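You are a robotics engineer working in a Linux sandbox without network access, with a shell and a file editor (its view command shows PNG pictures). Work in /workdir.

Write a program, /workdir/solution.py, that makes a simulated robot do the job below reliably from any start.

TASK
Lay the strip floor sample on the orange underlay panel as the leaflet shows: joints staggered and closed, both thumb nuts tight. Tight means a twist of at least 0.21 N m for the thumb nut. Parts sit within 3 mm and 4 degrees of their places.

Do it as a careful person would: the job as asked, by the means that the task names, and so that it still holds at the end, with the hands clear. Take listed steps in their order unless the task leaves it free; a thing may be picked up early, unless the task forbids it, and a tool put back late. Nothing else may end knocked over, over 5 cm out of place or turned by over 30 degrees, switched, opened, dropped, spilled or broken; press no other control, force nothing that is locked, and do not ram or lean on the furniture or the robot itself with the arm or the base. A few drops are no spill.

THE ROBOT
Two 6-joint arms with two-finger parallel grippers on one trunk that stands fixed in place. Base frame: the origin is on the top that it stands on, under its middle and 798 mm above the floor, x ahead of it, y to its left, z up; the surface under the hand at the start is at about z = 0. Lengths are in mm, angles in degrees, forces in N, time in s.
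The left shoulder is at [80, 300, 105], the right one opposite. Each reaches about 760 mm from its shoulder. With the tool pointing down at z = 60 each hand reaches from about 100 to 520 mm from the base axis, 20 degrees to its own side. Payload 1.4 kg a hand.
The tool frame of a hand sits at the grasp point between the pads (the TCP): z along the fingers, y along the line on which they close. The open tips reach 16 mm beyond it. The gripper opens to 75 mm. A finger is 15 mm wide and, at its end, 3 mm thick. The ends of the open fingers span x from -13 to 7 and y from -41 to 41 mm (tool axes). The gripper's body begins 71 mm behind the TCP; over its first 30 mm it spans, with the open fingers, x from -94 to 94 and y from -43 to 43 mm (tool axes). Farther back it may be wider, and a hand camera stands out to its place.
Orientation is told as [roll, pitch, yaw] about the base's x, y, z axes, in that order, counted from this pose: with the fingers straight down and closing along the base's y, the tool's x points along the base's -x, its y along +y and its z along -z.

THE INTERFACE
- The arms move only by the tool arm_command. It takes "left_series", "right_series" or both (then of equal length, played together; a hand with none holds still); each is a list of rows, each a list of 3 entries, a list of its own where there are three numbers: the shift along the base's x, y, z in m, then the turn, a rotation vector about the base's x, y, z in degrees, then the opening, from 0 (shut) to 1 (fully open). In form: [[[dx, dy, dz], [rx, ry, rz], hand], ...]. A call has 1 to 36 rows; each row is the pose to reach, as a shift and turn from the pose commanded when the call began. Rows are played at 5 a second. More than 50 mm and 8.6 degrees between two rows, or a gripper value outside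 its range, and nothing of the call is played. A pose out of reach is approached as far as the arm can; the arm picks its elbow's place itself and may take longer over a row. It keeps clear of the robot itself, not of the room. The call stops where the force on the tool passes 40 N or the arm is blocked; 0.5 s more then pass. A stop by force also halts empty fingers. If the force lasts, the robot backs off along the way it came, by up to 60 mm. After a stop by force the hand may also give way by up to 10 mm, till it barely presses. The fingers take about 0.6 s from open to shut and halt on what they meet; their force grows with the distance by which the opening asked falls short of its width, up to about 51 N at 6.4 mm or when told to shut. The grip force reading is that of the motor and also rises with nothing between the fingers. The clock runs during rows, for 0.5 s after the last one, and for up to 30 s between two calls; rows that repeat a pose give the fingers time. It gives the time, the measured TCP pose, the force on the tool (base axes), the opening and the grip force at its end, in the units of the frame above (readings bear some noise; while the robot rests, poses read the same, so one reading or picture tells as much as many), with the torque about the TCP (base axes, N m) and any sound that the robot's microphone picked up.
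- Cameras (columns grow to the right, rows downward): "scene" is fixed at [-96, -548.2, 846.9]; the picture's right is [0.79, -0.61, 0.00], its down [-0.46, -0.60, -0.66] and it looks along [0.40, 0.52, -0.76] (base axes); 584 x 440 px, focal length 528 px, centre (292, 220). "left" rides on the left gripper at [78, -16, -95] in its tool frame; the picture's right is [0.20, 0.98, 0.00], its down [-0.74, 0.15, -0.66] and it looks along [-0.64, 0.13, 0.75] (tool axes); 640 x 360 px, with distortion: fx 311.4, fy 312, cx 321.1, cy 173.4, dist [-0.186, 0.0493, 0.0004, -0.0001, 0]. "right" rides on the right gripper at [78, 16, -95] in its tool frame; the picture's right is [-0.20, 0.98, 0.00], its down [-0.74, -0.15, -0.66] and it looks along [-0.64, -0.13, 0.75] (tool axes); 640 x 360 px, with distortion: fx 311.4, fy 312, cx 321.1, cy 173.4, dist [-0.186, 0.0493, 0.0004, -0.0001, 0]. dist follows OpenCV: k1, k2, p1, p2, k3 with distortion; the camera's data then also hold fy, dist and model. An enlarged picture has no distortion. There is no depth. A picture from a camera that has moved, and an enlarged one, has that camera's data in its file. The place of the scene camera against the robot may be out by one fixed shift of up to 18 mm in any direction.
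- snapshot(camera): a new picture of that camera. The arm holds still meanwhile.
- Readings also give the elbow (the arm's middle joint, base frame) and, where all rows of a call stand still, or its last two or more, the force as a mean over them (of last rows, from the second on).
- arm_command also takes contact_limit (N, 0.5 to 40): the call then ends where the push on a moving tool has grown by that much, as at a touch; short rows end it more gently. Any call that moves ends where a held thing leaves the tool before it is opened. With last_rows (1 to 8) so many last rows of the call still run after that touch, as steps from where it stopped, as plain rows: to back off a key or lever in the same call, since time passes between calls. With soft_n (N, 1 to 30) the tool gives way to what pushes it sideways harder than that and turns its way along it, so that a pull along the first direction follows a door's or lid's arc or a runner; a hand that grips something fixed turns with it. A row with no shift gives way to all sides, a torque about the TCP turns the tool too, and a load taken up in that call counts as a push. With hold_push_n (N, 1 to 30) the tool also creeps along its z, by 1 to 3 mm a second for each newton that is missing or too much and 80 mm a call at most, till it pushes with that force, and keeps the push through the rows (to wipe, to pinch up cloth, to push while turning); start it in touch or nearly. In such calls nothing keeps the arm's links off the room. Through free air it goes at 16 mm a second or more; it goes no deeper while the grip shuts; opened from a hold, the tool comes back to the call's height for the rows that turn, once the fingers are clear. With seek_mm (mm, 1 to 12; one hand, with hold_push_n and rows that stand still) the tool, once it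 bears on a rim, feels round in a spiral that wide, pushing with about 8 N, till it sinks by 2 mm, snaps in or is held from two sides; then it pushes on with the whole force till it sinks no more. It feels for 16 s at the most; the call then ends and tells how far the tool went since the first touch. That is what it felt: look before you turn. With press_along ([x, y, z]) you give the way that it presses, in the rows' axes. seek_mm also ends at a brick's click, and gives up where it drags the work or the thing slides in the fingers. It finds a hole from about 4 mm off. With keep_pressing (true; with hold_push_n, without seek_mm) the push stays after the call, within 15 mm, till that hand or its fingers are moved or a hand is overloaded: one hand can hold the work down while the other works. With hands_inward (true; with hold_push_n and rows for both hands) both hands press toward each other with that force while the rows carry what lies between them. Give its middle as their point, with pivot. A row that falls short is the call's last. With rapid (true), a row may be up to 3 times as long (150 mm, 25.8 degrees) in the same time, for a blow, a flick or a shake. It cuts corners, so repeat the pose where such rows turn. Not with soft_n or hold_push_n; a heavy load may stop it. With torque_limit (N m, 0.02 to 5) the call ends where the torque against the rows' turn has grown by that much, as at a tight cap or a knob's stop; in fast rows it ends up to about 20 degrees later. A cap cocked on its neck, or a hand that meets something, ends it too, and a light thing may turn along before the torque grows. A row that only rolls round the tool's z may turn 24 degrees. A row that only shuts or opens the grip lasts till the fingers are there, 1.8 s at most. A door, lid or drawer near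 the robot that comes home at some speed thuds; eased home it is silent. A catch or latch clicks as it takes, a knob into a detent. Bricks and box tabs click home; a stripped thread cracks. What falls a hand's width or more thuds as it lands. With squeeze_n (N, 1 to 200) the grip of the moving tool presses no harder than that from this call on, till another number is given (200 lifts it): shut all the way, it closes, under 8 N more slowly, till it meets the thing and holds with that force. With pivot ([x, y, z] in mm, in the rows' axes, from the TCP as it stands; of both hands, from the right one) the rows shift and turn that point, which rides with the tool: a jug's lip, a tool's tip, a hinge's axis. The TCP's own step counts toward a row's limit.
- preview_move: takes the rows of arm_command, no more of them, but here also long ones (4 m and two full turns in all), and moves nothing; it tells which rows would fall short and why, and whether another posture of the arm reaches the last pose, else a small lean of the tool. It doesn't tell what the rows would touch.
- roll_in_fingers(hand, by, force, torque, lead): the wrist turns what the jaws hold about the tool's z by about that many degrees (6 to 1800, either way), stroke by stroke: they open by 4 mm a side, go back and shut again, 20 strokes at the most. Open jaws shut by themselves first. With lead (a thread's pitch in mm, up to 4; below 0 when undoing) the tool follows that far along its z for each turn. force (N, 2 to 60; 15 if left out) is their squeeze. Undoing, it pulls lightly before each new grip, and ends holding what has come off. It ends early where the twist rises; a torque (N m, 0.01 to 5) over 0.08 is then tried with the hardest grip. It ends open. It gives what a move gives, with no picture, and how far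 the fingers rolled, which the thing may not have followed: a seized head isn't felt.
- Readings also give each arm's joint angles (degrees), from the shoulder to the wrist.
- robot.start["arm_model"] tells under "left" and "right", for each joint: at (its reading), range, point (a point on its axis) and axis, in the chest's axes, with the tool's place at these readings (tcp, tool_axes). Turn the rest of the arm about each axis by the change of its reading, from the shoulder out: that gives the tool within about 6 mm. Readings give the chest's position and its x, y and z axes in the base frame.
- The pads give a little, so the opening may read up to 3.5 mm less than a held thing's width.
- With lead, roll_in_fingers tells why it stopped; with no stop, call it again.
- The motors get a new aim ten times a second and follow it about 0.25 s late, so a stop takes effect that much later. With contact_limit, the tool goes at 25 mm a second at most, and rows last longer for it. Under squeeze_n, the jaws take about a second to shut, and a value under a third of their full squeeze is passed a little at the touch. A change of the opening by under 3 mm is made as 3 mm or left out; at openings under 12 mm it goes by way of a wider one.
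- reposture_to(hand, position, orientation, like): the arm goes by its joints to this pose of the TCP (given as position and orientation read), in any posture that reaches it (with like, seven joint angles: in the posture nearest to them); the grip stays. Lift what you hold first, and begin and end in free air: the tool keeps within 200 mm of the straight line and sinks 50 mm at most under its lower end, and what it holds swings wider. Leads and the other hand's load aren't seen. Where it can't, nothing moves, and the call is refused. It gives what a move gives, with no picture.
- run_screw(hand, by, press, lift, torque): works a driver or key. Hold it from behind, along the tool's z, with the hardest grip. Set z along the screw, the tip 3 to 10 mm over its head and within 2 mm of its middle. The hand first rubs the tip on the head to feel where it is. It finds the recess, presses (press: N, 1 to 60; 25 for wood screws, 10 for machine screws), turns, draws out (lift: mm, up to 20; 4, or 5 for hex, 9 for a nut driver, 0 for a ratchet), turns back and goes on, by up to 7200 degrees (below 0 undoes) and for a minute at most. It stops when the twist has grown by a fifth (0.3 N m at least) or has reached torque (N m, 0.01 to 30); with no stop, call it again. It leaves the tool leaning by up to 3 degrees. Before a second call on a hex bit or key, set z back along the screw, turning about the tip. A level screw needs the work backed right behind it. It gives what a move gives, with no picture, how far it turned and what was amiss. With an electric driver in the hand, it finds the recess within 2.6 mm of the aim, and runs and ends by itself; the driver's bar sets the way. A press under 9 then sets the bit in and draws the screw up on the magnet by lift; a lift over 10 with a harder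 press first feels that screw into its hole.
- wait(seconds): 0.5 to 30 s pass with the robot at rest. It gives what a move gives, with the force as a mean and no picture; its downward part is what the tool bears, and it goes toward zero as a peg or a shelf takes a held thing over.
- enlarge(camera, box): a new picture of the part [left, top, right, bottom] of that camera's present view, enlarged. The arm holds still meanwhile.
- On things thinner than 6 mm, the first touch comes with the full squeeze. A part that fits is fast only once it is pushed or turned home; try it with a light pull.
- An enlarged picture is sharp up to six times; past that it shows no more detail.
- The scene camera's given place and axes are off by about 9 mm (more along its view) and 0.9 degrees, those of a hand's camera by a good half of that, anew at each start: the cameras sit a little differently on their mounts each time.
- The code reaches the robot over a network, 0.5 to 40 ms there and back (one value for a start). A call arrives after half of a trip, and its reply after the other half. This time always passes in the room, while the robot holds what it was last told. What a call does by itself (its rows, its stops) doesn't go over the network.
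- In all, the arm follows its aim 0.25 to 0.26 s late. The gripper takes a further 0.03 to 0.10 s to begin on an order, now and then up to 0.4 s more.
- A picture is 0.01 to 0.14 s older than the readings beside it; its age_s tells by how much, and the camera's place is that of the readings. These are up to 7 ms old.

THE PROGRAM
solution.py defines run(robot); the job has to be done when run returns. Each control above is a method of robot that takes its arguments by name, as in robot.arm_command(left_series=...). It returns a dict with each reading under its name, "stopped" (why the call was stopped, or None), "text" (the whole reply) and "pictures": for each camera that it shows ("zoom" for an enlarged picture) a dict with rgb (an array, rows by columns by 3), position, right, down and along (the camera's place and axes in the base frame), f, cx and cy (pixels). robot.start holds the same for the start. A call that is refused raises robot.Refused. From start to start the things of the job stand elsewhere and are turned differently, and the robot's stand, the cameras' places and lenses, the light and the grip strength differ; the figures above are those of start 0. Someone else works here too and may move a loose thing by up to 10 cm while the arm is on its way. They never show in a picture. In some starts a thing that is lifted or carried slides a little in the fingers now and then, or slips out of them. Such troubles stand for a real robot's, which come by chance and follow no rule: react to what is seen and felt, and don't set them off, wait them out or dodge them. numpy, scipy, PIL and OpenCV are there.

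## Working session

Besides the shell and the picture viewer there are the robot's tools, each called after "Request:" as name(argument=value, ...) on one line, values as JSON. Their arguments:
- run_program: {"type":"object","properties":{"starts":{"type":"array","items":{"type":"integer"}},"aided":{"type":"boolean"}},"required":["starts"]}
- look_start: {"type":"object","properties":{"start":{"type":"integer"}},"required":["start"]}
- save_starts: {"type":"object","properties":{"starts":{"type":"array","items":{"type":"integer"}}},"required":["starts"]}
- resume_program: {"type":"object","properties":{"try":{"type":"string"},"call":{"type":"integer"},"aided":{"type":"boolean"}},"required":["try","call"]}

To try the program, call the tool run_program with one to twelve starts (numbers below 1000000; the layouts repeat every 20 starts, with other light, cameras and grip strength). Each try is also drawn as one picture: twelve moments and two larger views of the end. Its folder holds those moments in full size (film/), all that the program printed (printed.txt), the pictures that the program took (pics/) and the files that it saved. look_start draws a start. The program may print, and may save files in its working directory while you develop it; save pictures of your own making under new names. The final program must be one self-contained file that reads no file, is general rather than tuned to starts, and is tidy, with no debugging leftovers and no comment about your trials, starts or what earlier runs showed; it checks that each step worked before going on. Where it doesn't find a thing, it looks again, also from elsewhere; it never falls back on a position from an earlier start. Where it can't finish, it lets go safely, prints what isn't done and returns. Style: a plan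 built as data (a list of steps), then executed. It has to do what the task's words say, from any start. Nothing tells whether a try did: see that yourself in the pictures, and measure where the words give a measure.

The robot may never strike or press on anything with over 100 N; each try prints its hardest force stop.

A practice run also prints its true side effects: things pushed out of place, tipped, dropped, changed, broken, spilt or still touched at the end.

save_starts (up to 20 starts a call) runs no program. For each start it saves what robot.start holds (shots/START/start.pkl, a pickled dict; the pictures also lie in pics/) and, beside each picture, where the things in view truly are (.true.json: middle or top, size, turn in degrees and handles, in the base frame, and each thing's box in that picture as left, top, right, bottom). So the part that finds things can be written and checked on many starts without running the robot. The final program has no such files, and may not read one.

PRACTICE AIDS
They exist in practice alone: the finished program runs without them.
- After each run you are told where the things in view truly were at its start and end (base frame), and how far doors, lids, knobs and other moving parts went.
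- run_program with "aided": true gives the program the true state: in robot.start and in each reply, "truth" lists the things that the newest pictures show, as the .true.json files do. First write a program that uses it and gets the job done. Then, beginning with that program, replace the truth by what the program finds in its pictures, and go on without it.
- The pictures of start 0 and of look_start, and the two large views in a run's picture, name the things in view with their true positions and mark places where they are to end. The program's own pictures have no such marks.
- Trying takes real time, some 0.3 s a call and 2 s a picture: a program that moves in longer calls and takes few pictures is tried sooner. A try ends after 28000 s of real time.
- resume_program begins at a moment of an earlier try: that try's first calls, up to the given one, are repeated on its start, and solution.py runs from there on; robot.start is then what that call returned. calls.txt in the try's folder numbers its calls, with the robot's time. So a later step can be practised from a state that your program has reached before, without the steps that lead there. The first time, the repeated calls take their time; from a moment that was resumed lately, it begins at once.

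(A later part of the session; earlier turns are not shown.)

View /tmp/m.png

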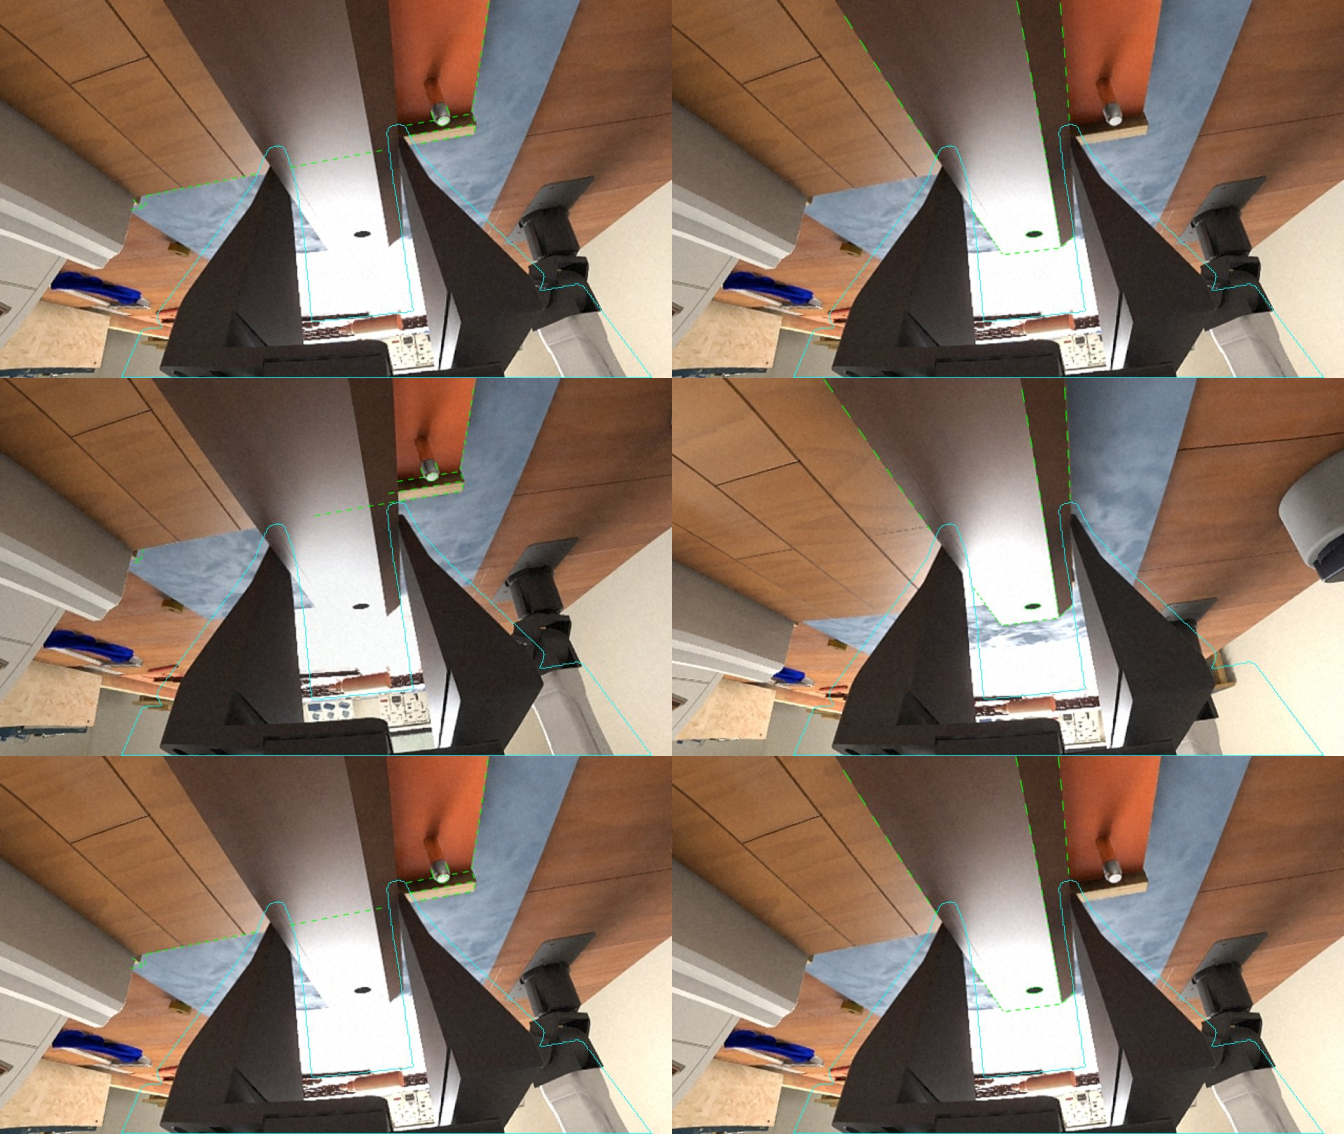

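```bash
cd /workdir; wc -l src/*.py; ls runs | tail -15; cat build.py
```

```text
   122 src/s1_geom.py
   165 src/s2_shapes.py
   316 src/s3_vision.py
   272 src/s4_arm.py
   457 src/s5_cell.py
   274 src/s6_find.py
   305 src/s7_grips.py
   339 src/s8_skills.py
   318 src/s9_job.py
  2568 total
026_start411
026_start413
026_start415
027_start500
027_start501
027_start503
027_start506
027_start510
027_start512
027_start514
027_start515
027_start516
027_start517
027_start518
027_start519
import sys,glob
final='final' in sys.argv
out=[]
for f in sorted(glob.glob('/workdir/src/s*.py')):
    L=open(f).read().rstrip('\n').split('\n')
    if final: L=[l for l in L if not l.rstrip().endswith('#dev')]
    out.append('\n'.join(L))
txt='\n\n\n'.join(out)+'\n'
if not final:
    txt=txt.replace('import itertools\n','import itertools, sys\nsys.path.insert(0,"/workdir/dev")\nimport hooks as dev\n',1)+'\ndev.attach(globals())\n'
    for a in sys.argv[1:]:
        if a.endswith('.py'): txt+='\n'+open(a).read()
open('/workdir/dev/sol.py','w').write(txt)
if 'lib' not in sys.argv: open('/workdir/solution.py','w').write(txt)
```

```bash
cd /workdir; cat src/s1*.py src/s2*.py
```

```text
"""Lays the strip floor sample: eight strips, the skirting, the threshold bar and two thumb nuts.

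The hand cameras find the panel, which then serves as the target that calibrates both arms.
Every part is found by fitting its edges to pictures, is measured again in the hand, and is
looked at once more where it ends. Lengths are in mm and angles in degrees; a pose is a 4 x 4
matrix, and most functions take whole arrays of poses.
"""
import collections
import contextlib
import itertools

import cv2
import numpy as np
from scipy.optimize import linprog
from scipy.spatial.transform import Rotation


class Trouble(Exception):
    """A step did not work; it may be tried again."""


# ---------------------------------------------------------------- poses

RAD = np.pi / 180
X, Y, Z = 0, 1, 2


def spin(axis, angle):
    """The turn about one coordinate axis."""
    angle = np.asarray(angle, float) * RAD
    i, j = (axis + 1) % 3, (axis + 2) % 3
    pose = np.zeros(angle.shape + (4, 4))
    pose[..., axis, axis] = pose[..., 3, 3] = 1
    pose[..., i, i] = pose[..., j, j] = np.cos(angle)
    pose[..., j, i] = np.sin(angle)
    pose[..., i, j] = -pose[..., j, i]
    return pose


def shift(x=0, y=0, z=0):
    place = np.stack(np.broadcast_arrays(x, y, z), -1)
    pose = np.tile(np.eye(4), place.shape[:-1] + (1, 1))
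    pose[..., :3, 3] = place
    return pose


def twist(step):
    """The pose for a shift and a rotation vector, six numbers in all."""
    step = np.array(step, float)
    pose = shift(step[..., 0], step[..., 1], step[..., 2])
    turn = Rotation.from_rotvec(step[..., 3:].reshape(-1, 3) * RAD).as_matrix()
    pose[..., :3, :3] = turn.reshape(step.shape[:-1] + (3, 3))
    return pose


def untwist(pose):
    turn = Rotation.from_matrix(pose[..., :3, :3].reshape(-1, 3, 3)).as_rotvec() / RAD
    return np.concatenate([pose[..., :3, 3], turn.reshape(pose.shape[:-2] + (3,))], -1)


def inv(pose):
    back = np.zeros_like(pose)
    back[..., :3, :3] = np.swapaxes(pose[..., :3, :3], -1, -2)
    back[..., :3, 3:] = -back[..., :3, :3] @ pose[..., :3, 3:]
    back[..., 3, 3] = 1
    return back


def apply(pose, points):
    """A point or a list of points, carried by each pose."""
    points = np.asarray(points, float)
    origin = pose[..., :3, 3] if points.ndim == 1 else pose[..., None, :3, 3]
    return points @ np.swapaxes(pose[..., :3, :3], -1, -2) + origin


def flat(x, y, z, yaw):
    """A level pose."""
    return shift(x, y, z) @ spin(Z, yaw)


def yaw_of(pose):
    return np.arctan2(pose[..., 1, 0], pose[..., 0, 0]) / RAD


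def tilt_of(pose):
    return np.arccos(np.clip(pose[..., 2, 2], -1, 1)) / RAD


def levelled(pose, z):
    return flat(pose[0, 3], pose[1, 3], z, yaw_of(pose))


def norm(vectors):
    return np.linalg.norm(vectors, axis=-1)


def unit(vectors):
    return vectors / np.maximum(norm(vectors), 1e-9)[..., None]


def between(start, end):
    """The shift and the turn, both in the outer axes, that lead from one pose to another."""
    step = untwist(end @ inv(start))
    step[..., :3] = end[..., :3, 3] - start[..., :3, 3]
    return step


def stepped(pose, step):
    """The pose after a shift and a turn about its own origin, both in the outer axes."""
    step = np.asarray(step, float)
    after = twist(step) @ pose
    after[..., :3, 3] = pose[..., :3, 3] + step[..., :3]
    return after


def grid(*axes):
    """All combinations of the given values, one column for each list."""
    return np.stack(np.meshgrid(*axes, indexing="ij"), -1).reshape(-1, len(axes)).astype(float)


def spaced(low, high, gap):
    return np.linspace(low, high, int(np.ceil(abs(high - low) / gap)) + 1)
# ---------------------------------------------------------------- the things of the job
# The panel's frame lies under its middle, with y toward its wall. A part's frame lies under its
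# middle too, with the same axes as the panel once the part is laid.

BOARD_TOP = 9.0
UNDERLAY, RAIL_TOP, WALL_TOP, STUD_TOP, DOWEL_TOP = 22.2, 30.5, 40.6, 50.0, 54.0
RAIL_X, WALL_Y = 121.0, 105.6
STUD_X, STUD_Y, DOWEL_X, DOWEL_Y = 90.0, -100.7, 80.0, 114.4
STRIP_HEIGHT, ROW_PITCH, NUT_HEIGHT = 18.0, 45.0, 14.0


class Shape:
    """A rigid model: points on edges for fitting, faces that hide, and boxes to keep clear of."""

    def __init__(self, name, gap):
        self.name, self.gap = name, gap
        self.edges, self.faces, self.boxes = [], [], []

    def edge(self, start, end, normal, other_normal, outline_only=False):
        self.edges.append((start, end, normal, other_normal, outline_only))

    def prism(self, profile, low, high, axis=X, round_=False, ends=(True, True), skip=()):
        """An anticlockwise profile drawn out along an axis; skip lists corners that don't show."""
        def place(point, along):
            return np.roll([along, point[0], point[1]], axis).astype(float)

        profile = np.array(profile, float)
        sides = np.roll(profile, -1, 0) - profile
        normals = [place(unit(np.array([side[1], -side[0]])), 0) for side in sides]
        forward = place((0, 0), 1)
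        for i, (corner, side) in enumerate(zip(profile, sides)):
            if i not in skip:
                self.edge(place(corner, low), place(corner, high), normals[i - 1], normals[i], round_)
            for shown, along, normal in zip(ends, (low, high), (-forward, forward)):
                if shown:
                    self.edge(place(corner, along), place(corner + side, along), normals[i], normal)
            self.faces.append((place(corner, low), place(side, 0), forward * (high - low)))
        return self

    def rod(self, x, y, radius, low, high, sides=12, **options):
        angles = (np.arange(sides) + 0.5) * 2 * np.pi / sides
        profile = np.c_[x + radius * np.cos(angles), y + radius * np.sin(angles)]
        return self.prism(profile, low, high, Z, True, **options)

    def ring(self, x, y, radius, z, sides=12):
        """The rim of a hole or of a pin's end."""
        angles = np.arange(sides + 1) * 2 * np.pi / sides
        points = np.c_[x + radius * np.cos(angles), y + radius * np.sin(angles), np.full(sides + 1, z)]
        for start, end in zip(points, points[1:]):
            self.edge(start, end, (0, 0, 1), (0, 0, 1))
        return self

    def box(self, xs, ys, zs):
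        self.boxes.append(grid(xs, ys, zs))
        return self

    def done(self):
        start, end, first, second, outline_only = (np.array(column) for column in zip(*self.edges))
        counts = np.maximum(1, np.round(norm(end - start) / self.gap)).astype(int)
        edge = np.repeat(np.arange(len(counts)), counts)
        share = np.concatenate([(np.arange(count) + 0.5) / count for count in counts])
        self.points = start[edge] + (end - start)[edge] * share[:, None]
        self.steps = ((end - start) / counts[:, None])[edge]
        self.normals = np.stack([first[edge], second[edge]]).astype(float)
        self.outline_only = outline_only[edge]
        self.faces = np.array(self.faces)
        corners = np.concatenate(self.boxes)
        self.low, self.high = corners.min(0), corners.max(0)
        self.corners = grid(*zip(self.low, self.high))
        self.centre = (self.low + self.high) / 2
        self.radius = norm(self.high - self.centre)
        return self


def panel_shape():
    shape = Shape("panel", 7)
    x, y = 131.0, 127.5
    shape.prism([(-y, 0), (y, 0), (y, UNDERLAY), (-y, UNDERLAY)], -x, x)
    shape.edges = [edge for edge in shape.edges if min(edge[0][Z], edge[1][Z]) < 1]
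    shape.edge((-RAIL_X, -y, UNDERLAY), (RAIL_X, -y, UNDERLAY), (0, 0, 1), (0, -1, 0))
    shape.edge((-RAIL_X, -y, 18), (RAIL_X, -y, 18), (0, -1, 0), (0, -1, 0))
    shape.prism([(WALL_Y, UNDERLAY), (y, UNDERLAY), (y, WALL_TOP), (WALL_Y, WALL_TOP)], -x, x, skip=[1])
    shape.edges = [edge for edge in shape.edges
                   if not (edge[0][Z] == edge[1][Z] == UNDERLAY and edge[0][X] == edge[1][X])]
    shape.box((-x, x), (-y, y), (0, UNDERLAY)).box((-x, x), (WALL_Y, y), (0, WALL_TOP))
    for side in (-1, 1):
        a, b = sorted((side * (RAIL_X + 0.3), side * x))
        shape.prism([(UNDERLAY, a), (RAIL_TOP, a), (RAIL_TOP, b), (UNDERLAY, b)], -y, WALL_Y, Y,
                    ends=(True, False), skip=[3 if side > 0 else 0])
        shape.box((a, b), (-y, y), (0, RAIL_TOP))
        for px, py, radius, foot, top in ((side * STUD_X, STUD_Y, 4, STUD_TOP - 11, STUD_TOP),
                                          (side * DOWEL_X, DOWEL_Y, 3, WALL_TOP, DOWEL_TOP)):
            shape.rod(px, py, radius, foot, top - 1.4, ends=(False, False)).ring(px, py, radius - 1.2, top, 8)
            shape.box((px - radius, px + radius), (py - radius, py + radius), (0, top))
    return shape.done()


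def strip_shape(name, length):
    x = length / 2
    profile = [(-20, 0), (25, 0), (25, 5.8), (19, 5.8), (19, 12.2), (25, 12.2), (25, 18), (-20, 18),
               (-20, 11.6), (-25, 11.3), (-25, 6.7), (-20, 6.4)]
    shape = Shape(name, 6).prism(profile, -x, x)
    return shape.box((-x, x), (-20, 25), (0, 18)).box((-x, x), (-25, -20), (6.4, 11.6)).done()


def skirting_shape():
    profile = [(-11, 0), (11, 0), (11, 50), (3, 50), (-1, 44), (-8, 41), (-11, 36.2)]
    return Shape("skirting", 7).prism(profile, -120, 120).box((-120, 120), (-11, 11), (0, 50)).done()


def threshold_shape():
    profile = [(-24.5, 0), (19, 0), (19, 12.8), (24.5, 12.8), (24.5, 18), (-14.2, 18), (-24.5, 10.2)]
    shape = Shape("threshold bar", 7).prism(profile, -120, 120)
    shape.ring(-STUD_X, 0, 4.75, 18).ring(STUD_X, 0, 4.75, 18)
    return shape.box((-120, 120), (-24.5, 24.5), (0, 18)).done()


def nut_shape():
    shape = Shape("thumb nut", 4).rod(0, 0, 14.8, 5, NUT_HEIGHT, 24).rod(0, 0, 8, 0, 5, 16, ends=(True, False))
    return shape.ring(0, 0, 4.25, NUT_HEIGHT).box((-15, 15), (-15, 15), (0, NUT_HEIGHT)).done()


def stud_shape():
    """The end of a stud that stands out of the threshold bar, with its frame on top."""
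    shape = Shape("stud", 2).rod(0, 0, 4, -9.5, -1.3, 16, ends=(False, False)).ring(0, 0, 2.9, 0)
    return shape.ring(0, 0, 4.75, -9.8, 16).box((-4, 4), (-4, 4), (-10, 0)).done()


def board_shape():
    profile = [(-190, 0), (190, 0), (190, BOARD_TOP), (-190, BOARD_TOP)]
    shape = Shape("board", 14).prism(profile, -380, 380, skip=[0, 1])
    return shape.box((-380, 380), (-190, 190), (0, BOARD_TOP)).done()


def leaflet_shape():
    """The leaflet in its own plane: the frame lies on its lower edge, with y up along its face."""
    shape = Shape("leaflet", 12).prism([(0, -1), (288, -1), (288, 0), (0, 0)], -210, 210, skip=[0, 1])
    return shape.box((-210, 210), (0, 288), (-1, 0)).done()


PANEL, BOARD, LEAFLET = panel_shape(), board_shape(), leaflet_shape()
LONG, SHORT = strip_shape("long strip", 145), strip_shape("short strip", 95)
SKIRTING, THRESHOLD, NUT, STUD = skirting_shape(), threshold_shape(), nut_shape(), stud_shape()
LEAFLET_SLOPE = 67.0


class Thing:
    """A shape at a pose, with how well the pictures bore that pose out."""

    def __init__(self, shape, pose, score=0.0):
        self.shape, self.pose, self.score = shape, pose, score

    @property
    def centre(self):
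        return apply(self.pose, self.shape.centre)

    @property
    def corners(self):
        return apply(self.pose, self.shape.corners)

    @property
    def faces(self):
        faces = self.shape.faces @ self.pose[:3, :3].T
        faces[:, 0] += self.pose[:3, 3]
        return faces
```

```bash
cd /workdir; cat src/s3*.py
```

```text
# ---------------------------------------------------------------- pictures and edge fitting

FEATURES = np.array([[1 / 3, 0.8, -0.8], [1 / 3, 0.0, 1.6], [1 / 3, -0.8, -0.8]], np.float32)


class View:
    """A picture with its camera's pose and the part of it that the fingers cover."""

    def __init__(self, picture, pose):
        self.rgb = np.ascontiguousarray(picture["rgb"], np.uint8)
        self.focal = np.array([picture["f"], picture.get("fy") or picture["f"]], float)
        self.middle = np.array([picture["cx"], picture["cy"]], float) - 0.5
        self.bend = np.array(picture.get("dist", np.zeros(5)), float)
        self.size = np.array(self.rgb.shape[1::-1])
        self.pose = pose
        self.covered = np.zeros(self.rgb.shape[:2], np.uint8)

    @property
    def eye(self):
        return self.pose[:3, 3]

    def lens(self, local):
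        """The pixels of points that are given in the camera's frame."""
        flat_ = np.clip(local[..., :2] / np.maximum(local[..., 2:], 1), -1.7, 1.7)
        r2 = (flat_ ** 2).sum(-1, keepdims=True)
        k1, k2, p1, p2, k3 = self.bend
        skew = 2 * flat_[..., :1] * flat_[..., 1:] * (p1, p2) + (r2 + 2 * flat_ ** 2) * (p2, p1)
        return (flat_ * (1 + r2 * (k1 + r2 * (k2 + r2 * k3))) + skew) * self.focal + self.middle

    def pixels(self, points):
        return self.lens(apply(inv(self.pose), points))

    def cover(self, hulls, margin):
        """Marks what convex bodies, given in the camera's frame, hide."""
        self.covered[:] = 0
        for hull in (hull for hull in hulls if hull[:, Z].max() > 20):
            outline = cv2.convexHull(np.round(self.lens(hull)).astype(np.int32))
            cv2.fillConvexPoly(self.covered, outline, 1)
            cv2.polylines(self.covered, [outline], True, 1, max(1, int(2 * margin * self.focal[0] / 110)))

    def shows(self, pixels):
        inside = ((pixels > 3) & (pixels < self.size - 4)).all(-1)
        at = np.clip(pixels, 0, self.size - 1).astype(int)
        return inside & (self.covered[at[..., 1], at[..., 0]] == 0)

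    def colours(self, pixels):
        """The colours at a two-dimensional array of pixels."""
        return cv2.remap(self.rgb, pixels.astype(np.float32), None, cv2.INTER_LINEAR,
                         borderMode=cv2.BORDER_REPLICATE).astype(np.float32)


def hidden(eye, points, faces):
    """Which points lie behind one of the parallelograms (corner, side, side)."""
    corner, u, v = faces[:, 0], faces[:, 1], faces[:, 2]
    normal = np.cross(u, v)
    area = (normal ** 2).sum(1, keepdims=True)
    rays, offset = points - eye, eye - corner
    share = -(offset * normal).sum(1) / (rays @ normal.T + 1e-9)
    hit = (share > 0) & (share < 1 - 0.6 / norm(rays)[:, None])
    for axis in (np.cross(v, normal) / area, np.cross(normal, u) / area):
        along = (offset * axis).sum(1) + share * (rays @ axis.T)
        hit &= (along > 0) & (along < 1)
    return hit.any(1)


def visible_edges(thing, view, others):
    """The numbers of the thing's edge points that the view shows, and which are on its outline."""
    shape = thing.shape
    facing = (unit(apply(inv(thing.pose), view.eye) - shape.points) * shape.normals).sum(-1)
    outline = (facing[0] > 0) != (facing[1] > 0)
    points = apply(thing.pose, shape.points)
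    shown = np.where(shape.outline_only, outline, facing.max(0) > 0.02) & view.shows(view.pixels(points))
    index = np.flatnonzero(shown)
    if len(index):
        ray = thing.centre - view.eye
        faces = [thing.faces]
        for other in others:
            to_other = other.centre - view.eye
            nearest_on_ray = ray * np.clip(to_other @ ray / (ray @ ray), 0, 1)
            if norm(to_other - nearest_on_ray) < other.shape.radius + shape.radius:
                faces.append(other.faces)
        index = index[~hidden(view.eye, points[index], np.concatenate(faces))]
    return index, outline[index]


class Probe:
    """Short lines across a thing's visible edges, and the edges that the pictures have on them.

    Offsets along a line count in its own unit, a little over a pixel. The rows of slope tell how
    far each edge moves along its line for a twist of the thing in its own frame.
    """

    def __init__(self, thing, views, others):
        self.lines = []
        columns = [(np.zeros((0, 6)), np.zeros(0), np.zeros(0, int), np.zeros(0, int))]
        for number, view in enumerate(views):
            index, outline = visible_edges(thing, view, others)
            local, to_camera = thing.shape.points[index], inv(view.pose) @ thing.pose
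            pixels = view.lens(apply(to_camera, local))
            moves = np.stack([view.lens(apply(to_camera, local + axis * 0.01)) - pixels
                              for axis in np.eye(3)], -1) * 100
            along = (moves @ thing.shape.steps[index][..., None])[..., 0]
            size = np.hypot(1, 0.25 * view.focal[0] / apply(to_camera, local)[:, Z])[:, None]
            across = unit(along)[:, ::-1] * (1, -1)
            pull = (across[:, None] @ moves)[:, 0] / size
            keep = norm(along) > 0.8
            if keep.any():
                self.lines.append((view, pixels[keep], along[keep], (across * size)[keep]))
                columns.append((np.c_[pull, np.cross(local, pull) * RAD][keep], np.where(outline, 1, 0.7)[keep],
                                index[keep], np.full(keep.sum(), number)))
        self.slope, self.weight, self.index, self.view = (np.concatenate(part) for part in zip(*columns))

    def read(self, reach):
        """Finds the peaks of contrast within that reach: their offsets and their strengths, 0 to 1."""
        offsets = np.arange(-reach - 1.5, reach + 1.6, 0.5)[:, None]
        colours = np.concatenate([
            sum(view.colours((pixels + along * share)[:, None] + across[:, None] * offsets)
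                for share in (-0.36, -0.12, 0.12, 0.36))
            for view, pixels, along, across in self.lines]) / 4
        self.dazzled = colours[:, np.abs(offsets[:, 0]) <= 2].min((1, 2)) > 228
        profiles = colours @ FEATURES
        brightness = (profiles[:, 4:, 0] + profiles[:, :-4, 0]) / 2 + 25
        contrast = norm(profiles[:, 4:] - profiles[:, :-4])
        before, here, after = contrast[:, :-2], contrast[:, 1:-1], contrast[:, 2:]
        nudge = np.clip((before - after) / np.minimum(2 * (before + after - 2 * here), -1e-6), -0.5, 0.5)
        level = (here / brightness[:, 1:-1]) ** 2
        self.reach = reach
        self.offset = offsets[3:-3, 0] + nudge / 2
        self.strength = np.where((here >= before) & (here > after), level / (level + 0.06 ** 2), 0)
        return self

    def match(self, width, moved=0):
        """For each line the best peak near the model's edge: its offset and its worth."""
        worth = self.strength * np.exp(-((self.offset - np.reshape(moved, (-1, 1))) / width) ** 2 / 2)
        best = np.arange(len(worth)), worth.argmax(1)
        return self.offset[best], worth[best]

    def search(self, spread, effort):
        """The twist, likely under that covariance, that lays the most edges on peaks."""
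        random = np.random.default_rng(0)
        root = np.linalg.cholesky(spread)
        slope = (self.slope @ root).astype(np.float32)
        count, length = self.strength.shape
        stiffness = slope.T @ slope / count
        best = None
        for width, trials in ((3, 1500), (2, 600), (1.2, 400), (0.8, 300)):
            trials = int(trials * effort)
            reward = np.zeros((count, length), np.float32)
            for lag in range(-int(width * 4), int(width * 4) + 1):
                reward = np.maximum(reward, np.roll(self.strength, lag, 1) * np.exp(-(lag / 2 / width) ** 2 / 2))
            reward = (reward - reward.mean(1, keepdims=True)) * self.weight[:, None]
            reward[:, [0, -1]] = 0
            for share in (1, 0.7, 0.4):
                if best is None:
                    tried = np.r_[np.zeros((1, 6)), random.standard_normal((2 * trials, 6)) * 0.9]
                else:
                    jump = np.linalg.cholesky(np.linalg.inv(stiffness / (width * share) ** 2 + 4 * np.eye(6)))
                    parents = best[(random.random(trials) ** 2 * len(best)).astype(int)]
                    tried = np.r_[best, parents + random.standard_normal((trials, 6)) @ jump.T]
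                at = np.clip((tried.astype(np.float32) @ slope.T + self.reach) * 2 + 0.5, 0, length - 1)
                total = reward.ravel()[at.astype(np.int32) + np.arange(count, dtype=np.int32) * length].sum(1)
                best = tried[np.argsort((tried ** 2).sum(1) - total)[:int(12 * width)]]
        return root @ best[0]


def fit(thing, views, spread, others=(), effort=1.0):
    """Moves the thing onto the edges in the views, and scores the match from 0 to 1.

    spread holds the standard deviations, or the covariance, of its pose in its own frame. The
    thing also gets the scores of its two ends, and what the pictures alone tell of its pose, as
    an information matrix.
    """
    spread = np.array(spread, float)
    spread = np.diag(spread ** 2) if spread.ndim == 1 else spread
    others = [other for other in others if other is not thing]
    start, prior, wide = thing.pose, np.linalg.inv(spread), spread
    thing.score, thing.ends, thing.seen, thing.information = 0.0, [0.0], 0, np.zeros((6, 6))
    for stage in ("wide", "narrow", "fine", "final"):
        probe = Probe(thing, views, others)
        if len(probe.slope) < 12:
            return thing
        reach = 3 * np.percentile(np.sqrt((probe.slope @ wide * probe.slope).sum(1)), 80)
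        if stage == "wide" or (stage == "narrow" and reach > 4):
            reach = int(np.clip(reach, 5, 45 if stage == "wide" else 9))
            step, wide = probe.read(reach).search(wide, effort), wide * 0.1
        else:
            probe.read(4)
            so_far, step = untwist(inv(start) @ thing.pose), np.zeros(6)
            for width in (1.4, 1.0, 0.8) if stage != "final" else (0.8, 0.7):
                offset, worth = probe.match(width, probe.slope @ step)
                weight = worth / 0.7 ** 2
                thing.information = probe.slope.T @ (probe.slope * weight[:, None])
                step = np.linalg.solve(thing.information + prior, probe.slope.T @ (weight * offset) - prior @ so_far)
        thing.pose = thing.pose @ twist(step)
    worth = probe.match(0.9, probe.slope @ step)[1]
    weight = np.where(probe.dazzled, 0.1, probe.weight)
    thing.score, thing.seen = np.average(worth, weights=weight), len(worth)
    along = thing.shape.points[probe.index, X] / thing.shape.high[X]
    thing.ends = [(worth[end] @ weight[end] + 1) / (weight[end].sum() + 3) for end in (along < -0.98, along > 0.98)]
    return thing


def level_spread(pose, across, up, tilt, yaw):
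    """The covariance, in a thing's own frame, for deviations that are given in the table's axes."""
    axes = np.kron(np.eye(2), pose[:3, :3])
    return axes.T @ np.diag(np.array([across, across, up, tilt, tilt, yaw], float) ** 2) @ axes


def best_views(thing, views, count):
    """The views that show the thing best."""
    def worth(view):
        ray = view.eye - thing.centre
        shown = view.shows(view.pixels(apply(thing.pose, thing.shape.points[::5]))).mean()
        return shown * view.focal[0] * np.sqrt(max(ray[Z], 0) / norm(ray)) / norm(ray)

    ranked = sorted(((worth(view), number) for number, view in enumerate(views)), reverse=True)
    return [views[number] for value, number in ranked[:count] if value > 0.08]


class Overhead:
    """A part of the table as a raster, on which views are drawn as if seen from straight above."""

    def __init__(self, low, high, cell):
        self.low, self.cell = np.array(low[:2], float), cell
        self.xs, self.ys = np.meshgrid(np.arange(low[0], high[0], cell), np.arange(low[1], high[1], cell))

    def points(self, z):
        return np.stack([self.xs, self.ys, np.full(self.xs.shape, z)], -1)

    def picture(self, view, z):
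        """The view's colours on the plane at that height, and where it shows that plane."""
        pixels = view.pixels(self.points(z))
        return view.colours(pixels), view.shows(pixels)

    def layers(self, views, z):
        """For each view the window of the raster that it sees steeply, its colours and their weights."""
        for view in views:
            height = view.eye[Z] - z
            low = np.maximum((view.eye[:2] - 1.2 * height - self.low) / self.cell, 0).astype(int)
            high = np.maximum((view.eye[:2] + 1.2 * height - self.low) / self.cell, 0).astype(int)
            window = np.s_[low[1]:high[1], low[0]:high[0]]
            points = self.points(z)[window]
            if min(points.shape) >= 3:
                pixels, distance = view.pixels(points), norm(points - view.eye)
                shown = cv2.erode(view.shows(pixels).astype(np.uint8), np.ones((3, 3)))
                yield window, view.colours(pixels), shown * (height / distance) ** 3 * np.minimum(400 / distance, 1.3) ** 2

    def blend(self, views, z, feature):
        """The mean of a feature of red, green and blue on the plane at that height; nan where nothing shows it."""
        total, weights = np.zeros(self.xs.shape), np.zeros(self.xs.shape)
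        for window, colours, weight in self.layers(views, z):
            total[window] += weight * feature(*np.moveaxis(colours + 5, -1, 0))
            weights[window] += weight
        return total / np.where(weights > 0.02, weights, np.nan)

    def edges(self, views, heights):
        """The edges on which the views agree at one of the heights, as strength times exp(2i angle)."""
        best = np.zeros(self.xs.shape, complex)
        for z in heights:
            total, weights = np.zeros(self.xs.shape, complex), np.full(self.xs.shape, 0.25)
            for window, colours, weight in self.layers(views, z):
                features = colours @ FEATURES
                slopes = cv2.Sobel(features, -1, 1, 0) + 1j * cv2.Sobel(features, -1, 0, 1)
                tensor = (slopes ** 2).sum(-1) / (4 * features[..., 0] + 100) ** 2
                total[window] += weight * tensor / (np.abs(tensor) + 0.15 ** 2)
                weights[window] += weight
            best = np.where(np.abs(total / weights) > np.abs(best), total / weights, best)
        return best

    def under(self, thing, margin):
        """The cells under a level thing."""
        local = np.abs(apply(inv(thing.pose), self.points(0)) - thing.shape.centre)[..., :2]
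        return (local < (thing.shape.high - thing.shape.centre)[:2] + margin).all(-1)

    def stamp(self, size, yaw, margin=4):
        """For the cells round the middle of a rectangle, how far they lie beyond its ends and its sides."""
        reach = int((np.hypot(*size) / 2 + margin) / self.cell)
        steps = np.arange(-reach, reach + 1) * self.cell
        local = apply(spin(Z, -yaw), np.stack([*np.meshgrid(steps, steps), np.zeros((len(steps),) * 2)], -1))
        return np.abs(local[..., X]) - size[0] / 2, np.abs(local[..., Y]) - size[1] / 2

    def mean(self, values, weights):
        return cv2.filter2D(values.astype(np.float32), -1, (weights / weights.sum()).astype(np.float32),
                            borderType=cv2.BORDER_CONSTANT)

    def filled(self, merit, size, yaw):
        """The mean merit within a rectangle round each cell."""
        return self.mean(merit, np.clip(0.5 - np.maximum(*self.stamp(size, yaw)) / self.cell, 0, 1))

    def stands_out(self, values, size, yaw, gap):
        """How far the values within a rectangle round each cell exceed those beyond a gap round it."""
        beyond, known = np.maximum(*self.stamp(size, yaw, gap + 10)), ~np.isnan(values)
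        inner, outer = (self.mean(np.nan_to_num(values), zone) / np.maximum(self.mean(known, zone), 1e-3)
                        for zone in (beyond < 0, (beyond > gap) & (beyond < gap + 10)))
        return (inner - outer) * (self.mean(known, beyond < gap + 10) > 0.7)

    def outlined(self, edges, size, yaw):
        """How well the edges draw a rectangle round each cell."""
        ends, sides = self.stamp(size, yaw)
        across = (edges * np.exp(-2j * yaw * RAD)).real
        return (0.4 * self.mean(across, np.exp(-(ends / 1.8) ** 2) * (sides < 0))
                - 0.6 * self.mean(across, np.exp(-(sides / 2.2) ** 2) * (ends < 0)))

    def peaks(self, rating, yaws, count=1, allowed=True, apart=(22, 22)):
        """The best places and yaws by a rating that gives a map for each yaw: rows of merit, x, y, yaw."""
        best, turned = np.full(self.xs.shape, -9.0), np.zeros(self.xs.shape)
        for yaw in yaws:
            merit = np.where(allowed, rating(yaw), -9)
            turned, best = np.where(merit > best, yaw, turned), np.maximum(best, merit)
        found = []
        for _ in range(count):
            at = np.unravel_index(best.argmax(), best.shape)
            found.append((best[at], self.xs[at], self.ys[at], turned[at]))
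            local = apply(inv(flat(self.xs[at], self.ys[at], 0, turned[at])), self.points(0))
            best[norm(local[..., :2] / apart) < 1] = -9
        return found
```

```bash
cd /workdir; cat src/s4*.py
```

```text
# ---------------------------------------------------------------- arms

FULL_OPENING = 75.0
LOWEST_JOINTS = np.array([-148, -88, 22, -88, -88, -118.0])
HIGHEST_JOINTS = np.array([148, 118, 150, 88, 88, 118.0])
FINGERS_DOWN = spin(Y, 180)
# Link masses (kg) and their places, from the upper arm outward.
MASSES = [(1.5, (0, 0, 132)), (1.0, (120, 0, 55)), (0.45, (60, 0, 0)), (0.4, (20, 0, 0)), (0.8, (70, 0, -15))]
# What the readings leave out, as usual values and standard deviations: the joints' offsets, the
# camera's mount, the arm's foot, and the give of the joints in degrees per N m.
USUAL_ERRORS = np.array([0] * 12 + [0, 0, 0, 0, -1, 0] + [0, 0, 0, 0.25, 0.45, 0])
ERROR_SPREAD = np.array([2, 1.2, 1.2, 3, 2.5, 3] + [3.5, 3.5, 5.5, 0.35, 0.35, 0.35] + [4, 4, 4, 0.4, 0.5, 0.3]
                        + [0.01, 0.07, 0.1, 0.15, 0.15, 0.2])
# A dying shake of the joints, which leaves each in the middle of its friction's dead band.
SHAKE = np.outer((-1.0) ** np.arange(9) * np.linspace(1, 0, 9), (0.3, 0.5, -0.7, 0.6, 0.4, 0.4))
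# A finger's sections: z, the x of its back edge, and its thickness.
FINGER = np.array([(-71, -60, 14), (-56, -60, 27), (-22, -38, 12), (-2, -24, 5), (9, -13, 3.6), (16, -5, 3)])
FINGER_FRONT = 7.0


def finger_points(low, high, gap):
    """Points on the faces of the finger on the +y side, with its pad at y = 0."""
    rows = []
    for z in spaced(low, high, gap):
        back, thickness = (np.interp(z, FINGER[:, 0], FINGER[:, column]) for column in (1, 2))
        rows.append(grid(spaced(back, FINGER_FRONT, gap), (0, thickness), [z]))
    return np.concatenate(rows)


def both_fingers(points, opening):
    points = points + (0, opening / 2, 0)
    return np.r_[points, points * (1, -1, 1)]


def joined(postures):
    """Finely spaced joint angles that lead through the postures."""
    pieces = [np.linspace(a, b, int(np.abs(b - a).max() / 1.5) + 2)[1:] for a, b in zip(postures, postures[1:])]
    return np.concatenate([postures[:1]] + pieces)


FINGER_ENDS, FINGER_ROOTS = finger_points(-22, 16, 3.8), finger_points(-71, -28, 11)
GRIPPER_BODY = np.r_[grid(spaced(-94, 94, 13), spaced(-43, 43, 13), [-71]),
                     grid(spaced(-94, 100, 25), (-58, 58), (-101, -125)),
                     grid((-94, 100), spaced(-58, 58, 25), (-101, -125))]
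BALL = unit(grid((-1, 0, 1), (-1, 0, 1), (-1, 0, 1))) * 50


class Arm:
    """One arm: its geometry, the errors of its readings, and the calls that move it."""

    def __init__(self, robot, name):
        self.robot, self.name = robot, name
        self.side = 1 if name == "left" else -1
        self.foot = shift(60, 300 * self.side, 0)
        self.mount = shift(78, -16 * self.side, -95) @ spin(Z, 90 - 11.7 * self.side) @ spin(X, -41.03)
        self.errors, self.calibrated = USUAL_ERRORS, False
        self.drift = np.eye(4)
        self.load, self.grip_width = None, 0.0
        self.opening = FULL_OPENING
        self.take_note(robot.start)
        self.aim, self.command = self.q, self.read_pose(self.q)

    def links(self, q):
        """The frames of the six joints and of the tool, as the readings count them."""
        offsets = [self.foot @ shift(z=105), shift(20), shift(z=264) @ spin(Y, -90), shift(245, 0, 60), shift(74),
                   np.eye(4)]
        frames = [np.eye(4)]
        for offset, axis, angle in zip(offsets, (Z, Y, Y, Y, Z, X), np.moveaxis(q, -1, 0)):
            frames.append(frames[-1] @ offset @ spin(axis, angle))
        return frames[1:] + [frames[-1] @ shift(166.3, 0, -44) @ spin(Y, 90)]

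    def read_pose(self, q):
        return self.links(q)[-1]

    def read_joints(self, pose):
        """The joint angles for a tool pose as it is read; far beyond the limits if out of reach."""
        wrist = apply(pose, (-44, 0, -166.3)) - apply(self.foot, (0, 0, 105))
        azimuth = np.arctan2(wrist[..., Y], wrist[..., X])
        hand = spin(Z, -azimuth / RAD) @ pose @ spin(Y, -90)
        pitch = np.arctan2(-hand[..., 2, 0], hand[..., 0, 0])
        out = np.hypot(wrist[..., X], wrist[..., Y]) - 20 - 74 * np.cos(pitch)
        up = wrist[..., Z] + 74 * np.sin(pitch)
        upper, fore, span = 264, np.hypot(245, 60), np.hypot(out, up)
        cosine = (upper ** 2 + span ** 2 - fore ** 2) / (2 * upper * span)
        shoulder = np.arctan2(out, up) - np.arccos(np.clip(cosine, -1, 1))
        forearm = np.arctan2(60, 245) - np.arctan2(up - upper * np.cos(shoulder), out - upper * np.sin(shoulder))
        q = np.stack([azimuth, shoulder, forearm - shoulder + np.pi / 2, pitch - forearm,
                      np.arcsin(np.clip(hand[..., 1, 0], -1, 1)), np.arctan2(-hand[..., 1, 2], hand[..., 1, 1])], -1)
        return np.where(np.abs(cosine)[..., None] > 1, 999, q / RAD)

    def weights(self, q):
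        """The torques of gravity on the joints, in N m."""
        frames = self.links(q)
        moments = [mass * apply(frame, place) for frame, (mass, place) in zip(frames[1:], MASSES)]
        torques = [np.zeros(np.shape(q)[:-1])]
        for j, axis in enumerate((Y, Y, Y, Z, X)):
            frame = frames[j + 1]
            lever = sum(moments[j:]) - sum(mass for mass, _ in MASSES[j:]) * frame[..., :3, 3]
            torques.append((lever[..., X] * frame[..., Y, axis] - lever[..., Y] * frame[..., X, axis]) * 9.81e-3)
        return np.stack(torques, -1)

    def tool(self, q, errors=None):
        """Where the tool truly is at these readings; drift is what the last close look added."""
        errors = self.errors if errors is None else errors
        true_joints = q + errors[..., :6] + errors[..., 18:] * self.weights(q)
        return self.drift @ self.foot @ twist(errors[..., 12:18]) @ inv(self.foot) @ self.read_pose(true_joints)

    def camera_in_tool(self, errors=None):
        return self.mount @ twist((self.errors if errors is None else errors)[..., 6:12])

    def camera(self, q, errors=None):
        return self.tool(q, errors) @ self.camera_in_tool(errors)

    def joints(self, pose):
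        """The readings at which the tool truly has this pose."""
        foot = self.drift @ self.foot @ twist(self.errors[12:18]) @ inv(self.foot)
        q = self.read_joints(inv(foot) @ pose) - self.errors[:6]
        return q - self.errors[18:] * self.weights(q)

    def leeway(self, q):
        """The least distance of a joint from its limit."""
        true = q + self.errors[:6]
        return np.minimum(np.minimum(q, true + 2) - LOWEST_JOINTS, HIGHEST_JOINTS - np.maximum(q, true - 2)).min(-1)

    def raised(self, q, height):
        """Joint angles that lift the tool by that much, leaning it as little as its reach allows."""
        pose, lean = self.tool(q), np.array([0, 3, 6, 10, 15, 20, 27, 35, -5, -10, -20])
        axis = (np.sin(q[0] * RAD), -np.cos(q[0] * RAD), 0)
        options = self.joints(stepped(pose, np.c_[np.tile((0, 0, height), (len(lean), 1)), lean[:, None] * axis]))
        usable = self.leeway(options) > min(3, self.leeway(q) - 0.5)
        return options[usable.argmax()] if usable.any() else q

    def bones(self, q):
        """The middles of balls that together hold the arm and its hand."""
        frames = self.links(q + self.errors[:6])
        spots = [(1, [(0, 0, 60), (0, 0, 160)]), (2, [(0, 0, 0), (80, 0, 50), (160, 0, 60)]), (3, [(0, 0, 0)]),
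                 (4, [(0, 0, 0)]), (6, [(-44, 0, -110), (10, 0, -105), (60, 0, -105), (-15, 0, -35)])]
        return np.concatenate([apply(frames[link], places) for link, places in spots], -2)

    def limbs(self, q):
        """Points round the arm from its elbow to its hand."""
        points = self.bones(q)[..., 3:8, None, :] + BALL[::2]
        return points.reshape(np.shape(q)[:-1] + (points.shape[-3] * points.shape[-2], 3))

    def hand_hulls(self):
        """The convex pieces of the fingers and of their slide, in the tool's frame."""
        pieces = [finger_points(low, high, 100) for low, high in zip(FINGER[:-1, 0], FINGER[1:, 0])]
        hulls = [half for piece in pieces for half in np.split(both_fingers(piece, self.width), 2)]
        return hulls + [grid((-70, -5), (y, y + 22), (-56, -101)) for y in np.arange(-66, 66, 22)]

    def load_hulls(self):
        if not self.load:
            return []
        low, high = self.load.shape.low, self.load.shape.high
        cuts = spaced(low[X], high[X], 20)
        return [apply(self.load.pose, grid(xs, *zip(low[1:], high[1:]))) for xs in zip(cuts, cuts[1:])]

    def blinds(self, with_load=True):
        """The pieces of the hand and of its load that its own camera sees, in that camera's frame."""
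        return [apply(inv(self.camera_in_tool()), hull) for hull in self.hand_hulls() + with_load * self.load_hulls()]

    # -- calls

    def take_note(self, reply):
        roll, pitch, yaw = reply[self.name + "_orientation"]
        pose = shift(*reply[self.name + "_position"]) @ spin(Z, yaw) @ spin(Y, pitch) @ spin(X, roll) @ FINGERS_DOWN
        self.q = self.read_joints(pose)
        self.width = reply[self.name + "_width"]
        self.reply = reply

    @property
    def pose(self):
        return self.tool(self.q)

    def play(self, joints, openings=None, **options):
        """Sends the arm through rows of joint angles, and tells what stopped it, if anything."""
        openings = np.broadcast_to(self.opening if openings is None else openings, len(joints))
        for first in range(0, len(joints), 36):
            batch = joints[first:first + 36]
            steps = between(self.read_pose(self.aim), self.read_pose(batch))
            rows = [[(step[:3] / 1000).tolist(), step[3:].tolist(), float(opening / FULL_OPENING)]
                    for step, opening in zip(steps, openings[first:])]
            self.take_note(self.robot.arm_command(**{self.name + "_series": rows}, **options))
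            self.aim, self.command = batch[-1], stepped(self.command, steps[-1])
            if self.reply["stopped"]:
                self.aim, self.command = self.q, self.read_pose(self.q)
            dev.motion(self, batch, options)  #dev
            if self.load and self.width < self.grip_width - 6:
                name, self.load = self.load.shape.name, None
                raise Trouble("the %s slipped out of the fingers" % name)
            if self.reply["stopped"]:
                return self.reply["stopped"]
        return None

    def rows(self, path, speed):
        """Rows that go along finely spaced joint angles at a speed in mm/s; fast ones begin and end gently."""
        poses = self.read_pose(path)
        steps = between(poses[:-1], poses[1:])
        seconds = np.max([norm(steps[:, :3]) / speed, norm(steps[:, 3:]) / 40,
                          np.abs(np.diff(path[:, :3], axis=0)).max(1) / 50], 0)
        rows, ramp = np.r_[0, np.cumsum(seconds) * 5], 3 if speed > 100 else 1
        numbers = np.arange(1, int(rows[-1]) + ramp + 1)
        paces = np.minimum(np.minimum(numbers, numbers[::-1]), ramp)
        marks = np.cumsum(paces) / paces.sum() * rows[-1]
        return np.stack([np.interp(marks, rows, column) for column in path.T], -1)

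    def follow(self, *legs, speed=220.0, ending=np.zeros((0, 6))):
        """Goes along paths of joint angles, one after the other, and then through offsets from the end."""
        rows = np.array([self.aim])
        for leg in legs:
            rows = np.r_[rows, self.rows(np.r_[rows[-1:], leg], speed)]
        stopped = self.play(np.r_[rows[1:], rows[-1] + ending])
        if stopped:
            raise Trouble("the %s arm was stopped: %s" % (self.name, stopped))

    def rest(self):
        """Waits till the arm has stopped swaying."""
        for _ in range(6):
            before = self.pose
            self.play(self.aim[None])
            if norm(between(before, self.pose)[:3]) < 0.7:
                break
            dev.say('   sway', self.name, between(before, self.pose)[:3], self.q.round())  #dev

    def line(self, start, goal):
        """The joint angles on the straight way between two true poses."""
        step = between(start, goal)
        shares = np.linspace(0, 1, int(max(norm(step[:3]) / 3, norm(step[3:]) / 2)) + 2)
        path = self.joints(stepped(start, shares[:, None] * step))
        if self.leeway(path).min() < min(-1, self.leeway(self.q) - 1):
            raise Trouble("the way is out of the %s arm's reach" % self.name)
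        return path

    def glide(self, goal, speed=70.0, shake=0.0):
        """Takes the tool straight to a true pose, and returns by how much it misses it."""
        self.follow(self.line(self.pose, goal)[1:], speed=speed, ending=SHAKE * shake if shake else SHAKE[-1:])
        dev.say('   glide', self.name, between(self.pose, goal), self.reply[self.name + '_wrist_force'])  #dev
        return between(self.pose, goal)

    def settle(self, goal, tolerance=0.5, speed=70.0):
        """Glides to a true pose in free air and trims the motors' aim by the miss, which it returns."""
        miss = self.glide(goal, speed, 1)
        for last in (False, False, False, True):
            if norm(miss[:3]) > 6:
                break
            self.aim = (self.aim + self.q) / 2
            if last or norm(miss[:3]) < tolerance:
                break
            self.follow([self.joints(goal)], speed=speed, ending=SHAKE)
            miss = between(self.pose, goal)
            dev.say('   settle', self.name, miss)  #dev
        return miss

    def untrim(self):
        """Makes the aim what the motors were truly told."""
        told = self.read_joints(self.command)
        self.aim = told if np.abs(told - self.aim).max() < 25 else self.aim

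    def lift(self, height):
        self.follow(joined([self.q, self.raised(self.q, height)]), speed=90)

    def jaws(self, opening, **options):
        self.opening = min(opening, FULL_OPENING)
        self.play(np.tile(self.aim, (2, 1)), **options)

    def anchor(self, q):
        """Goes to joint angles by a call that names the pose outright, so that the aim is known."""
        pose = self.read_pose(q)
        angles = Rotation.from_matrix((pose @ inv(FINGERS_DOWN))[:3, :3]).as_euler("xyz", degrees=True)
        self.take_note(self.robot.reposture_to(hand=self.name, position=pose[:3, 3].tolist(),
                                               orientation=angles.tolist()))
        self.aim, self.command = q, pose
```

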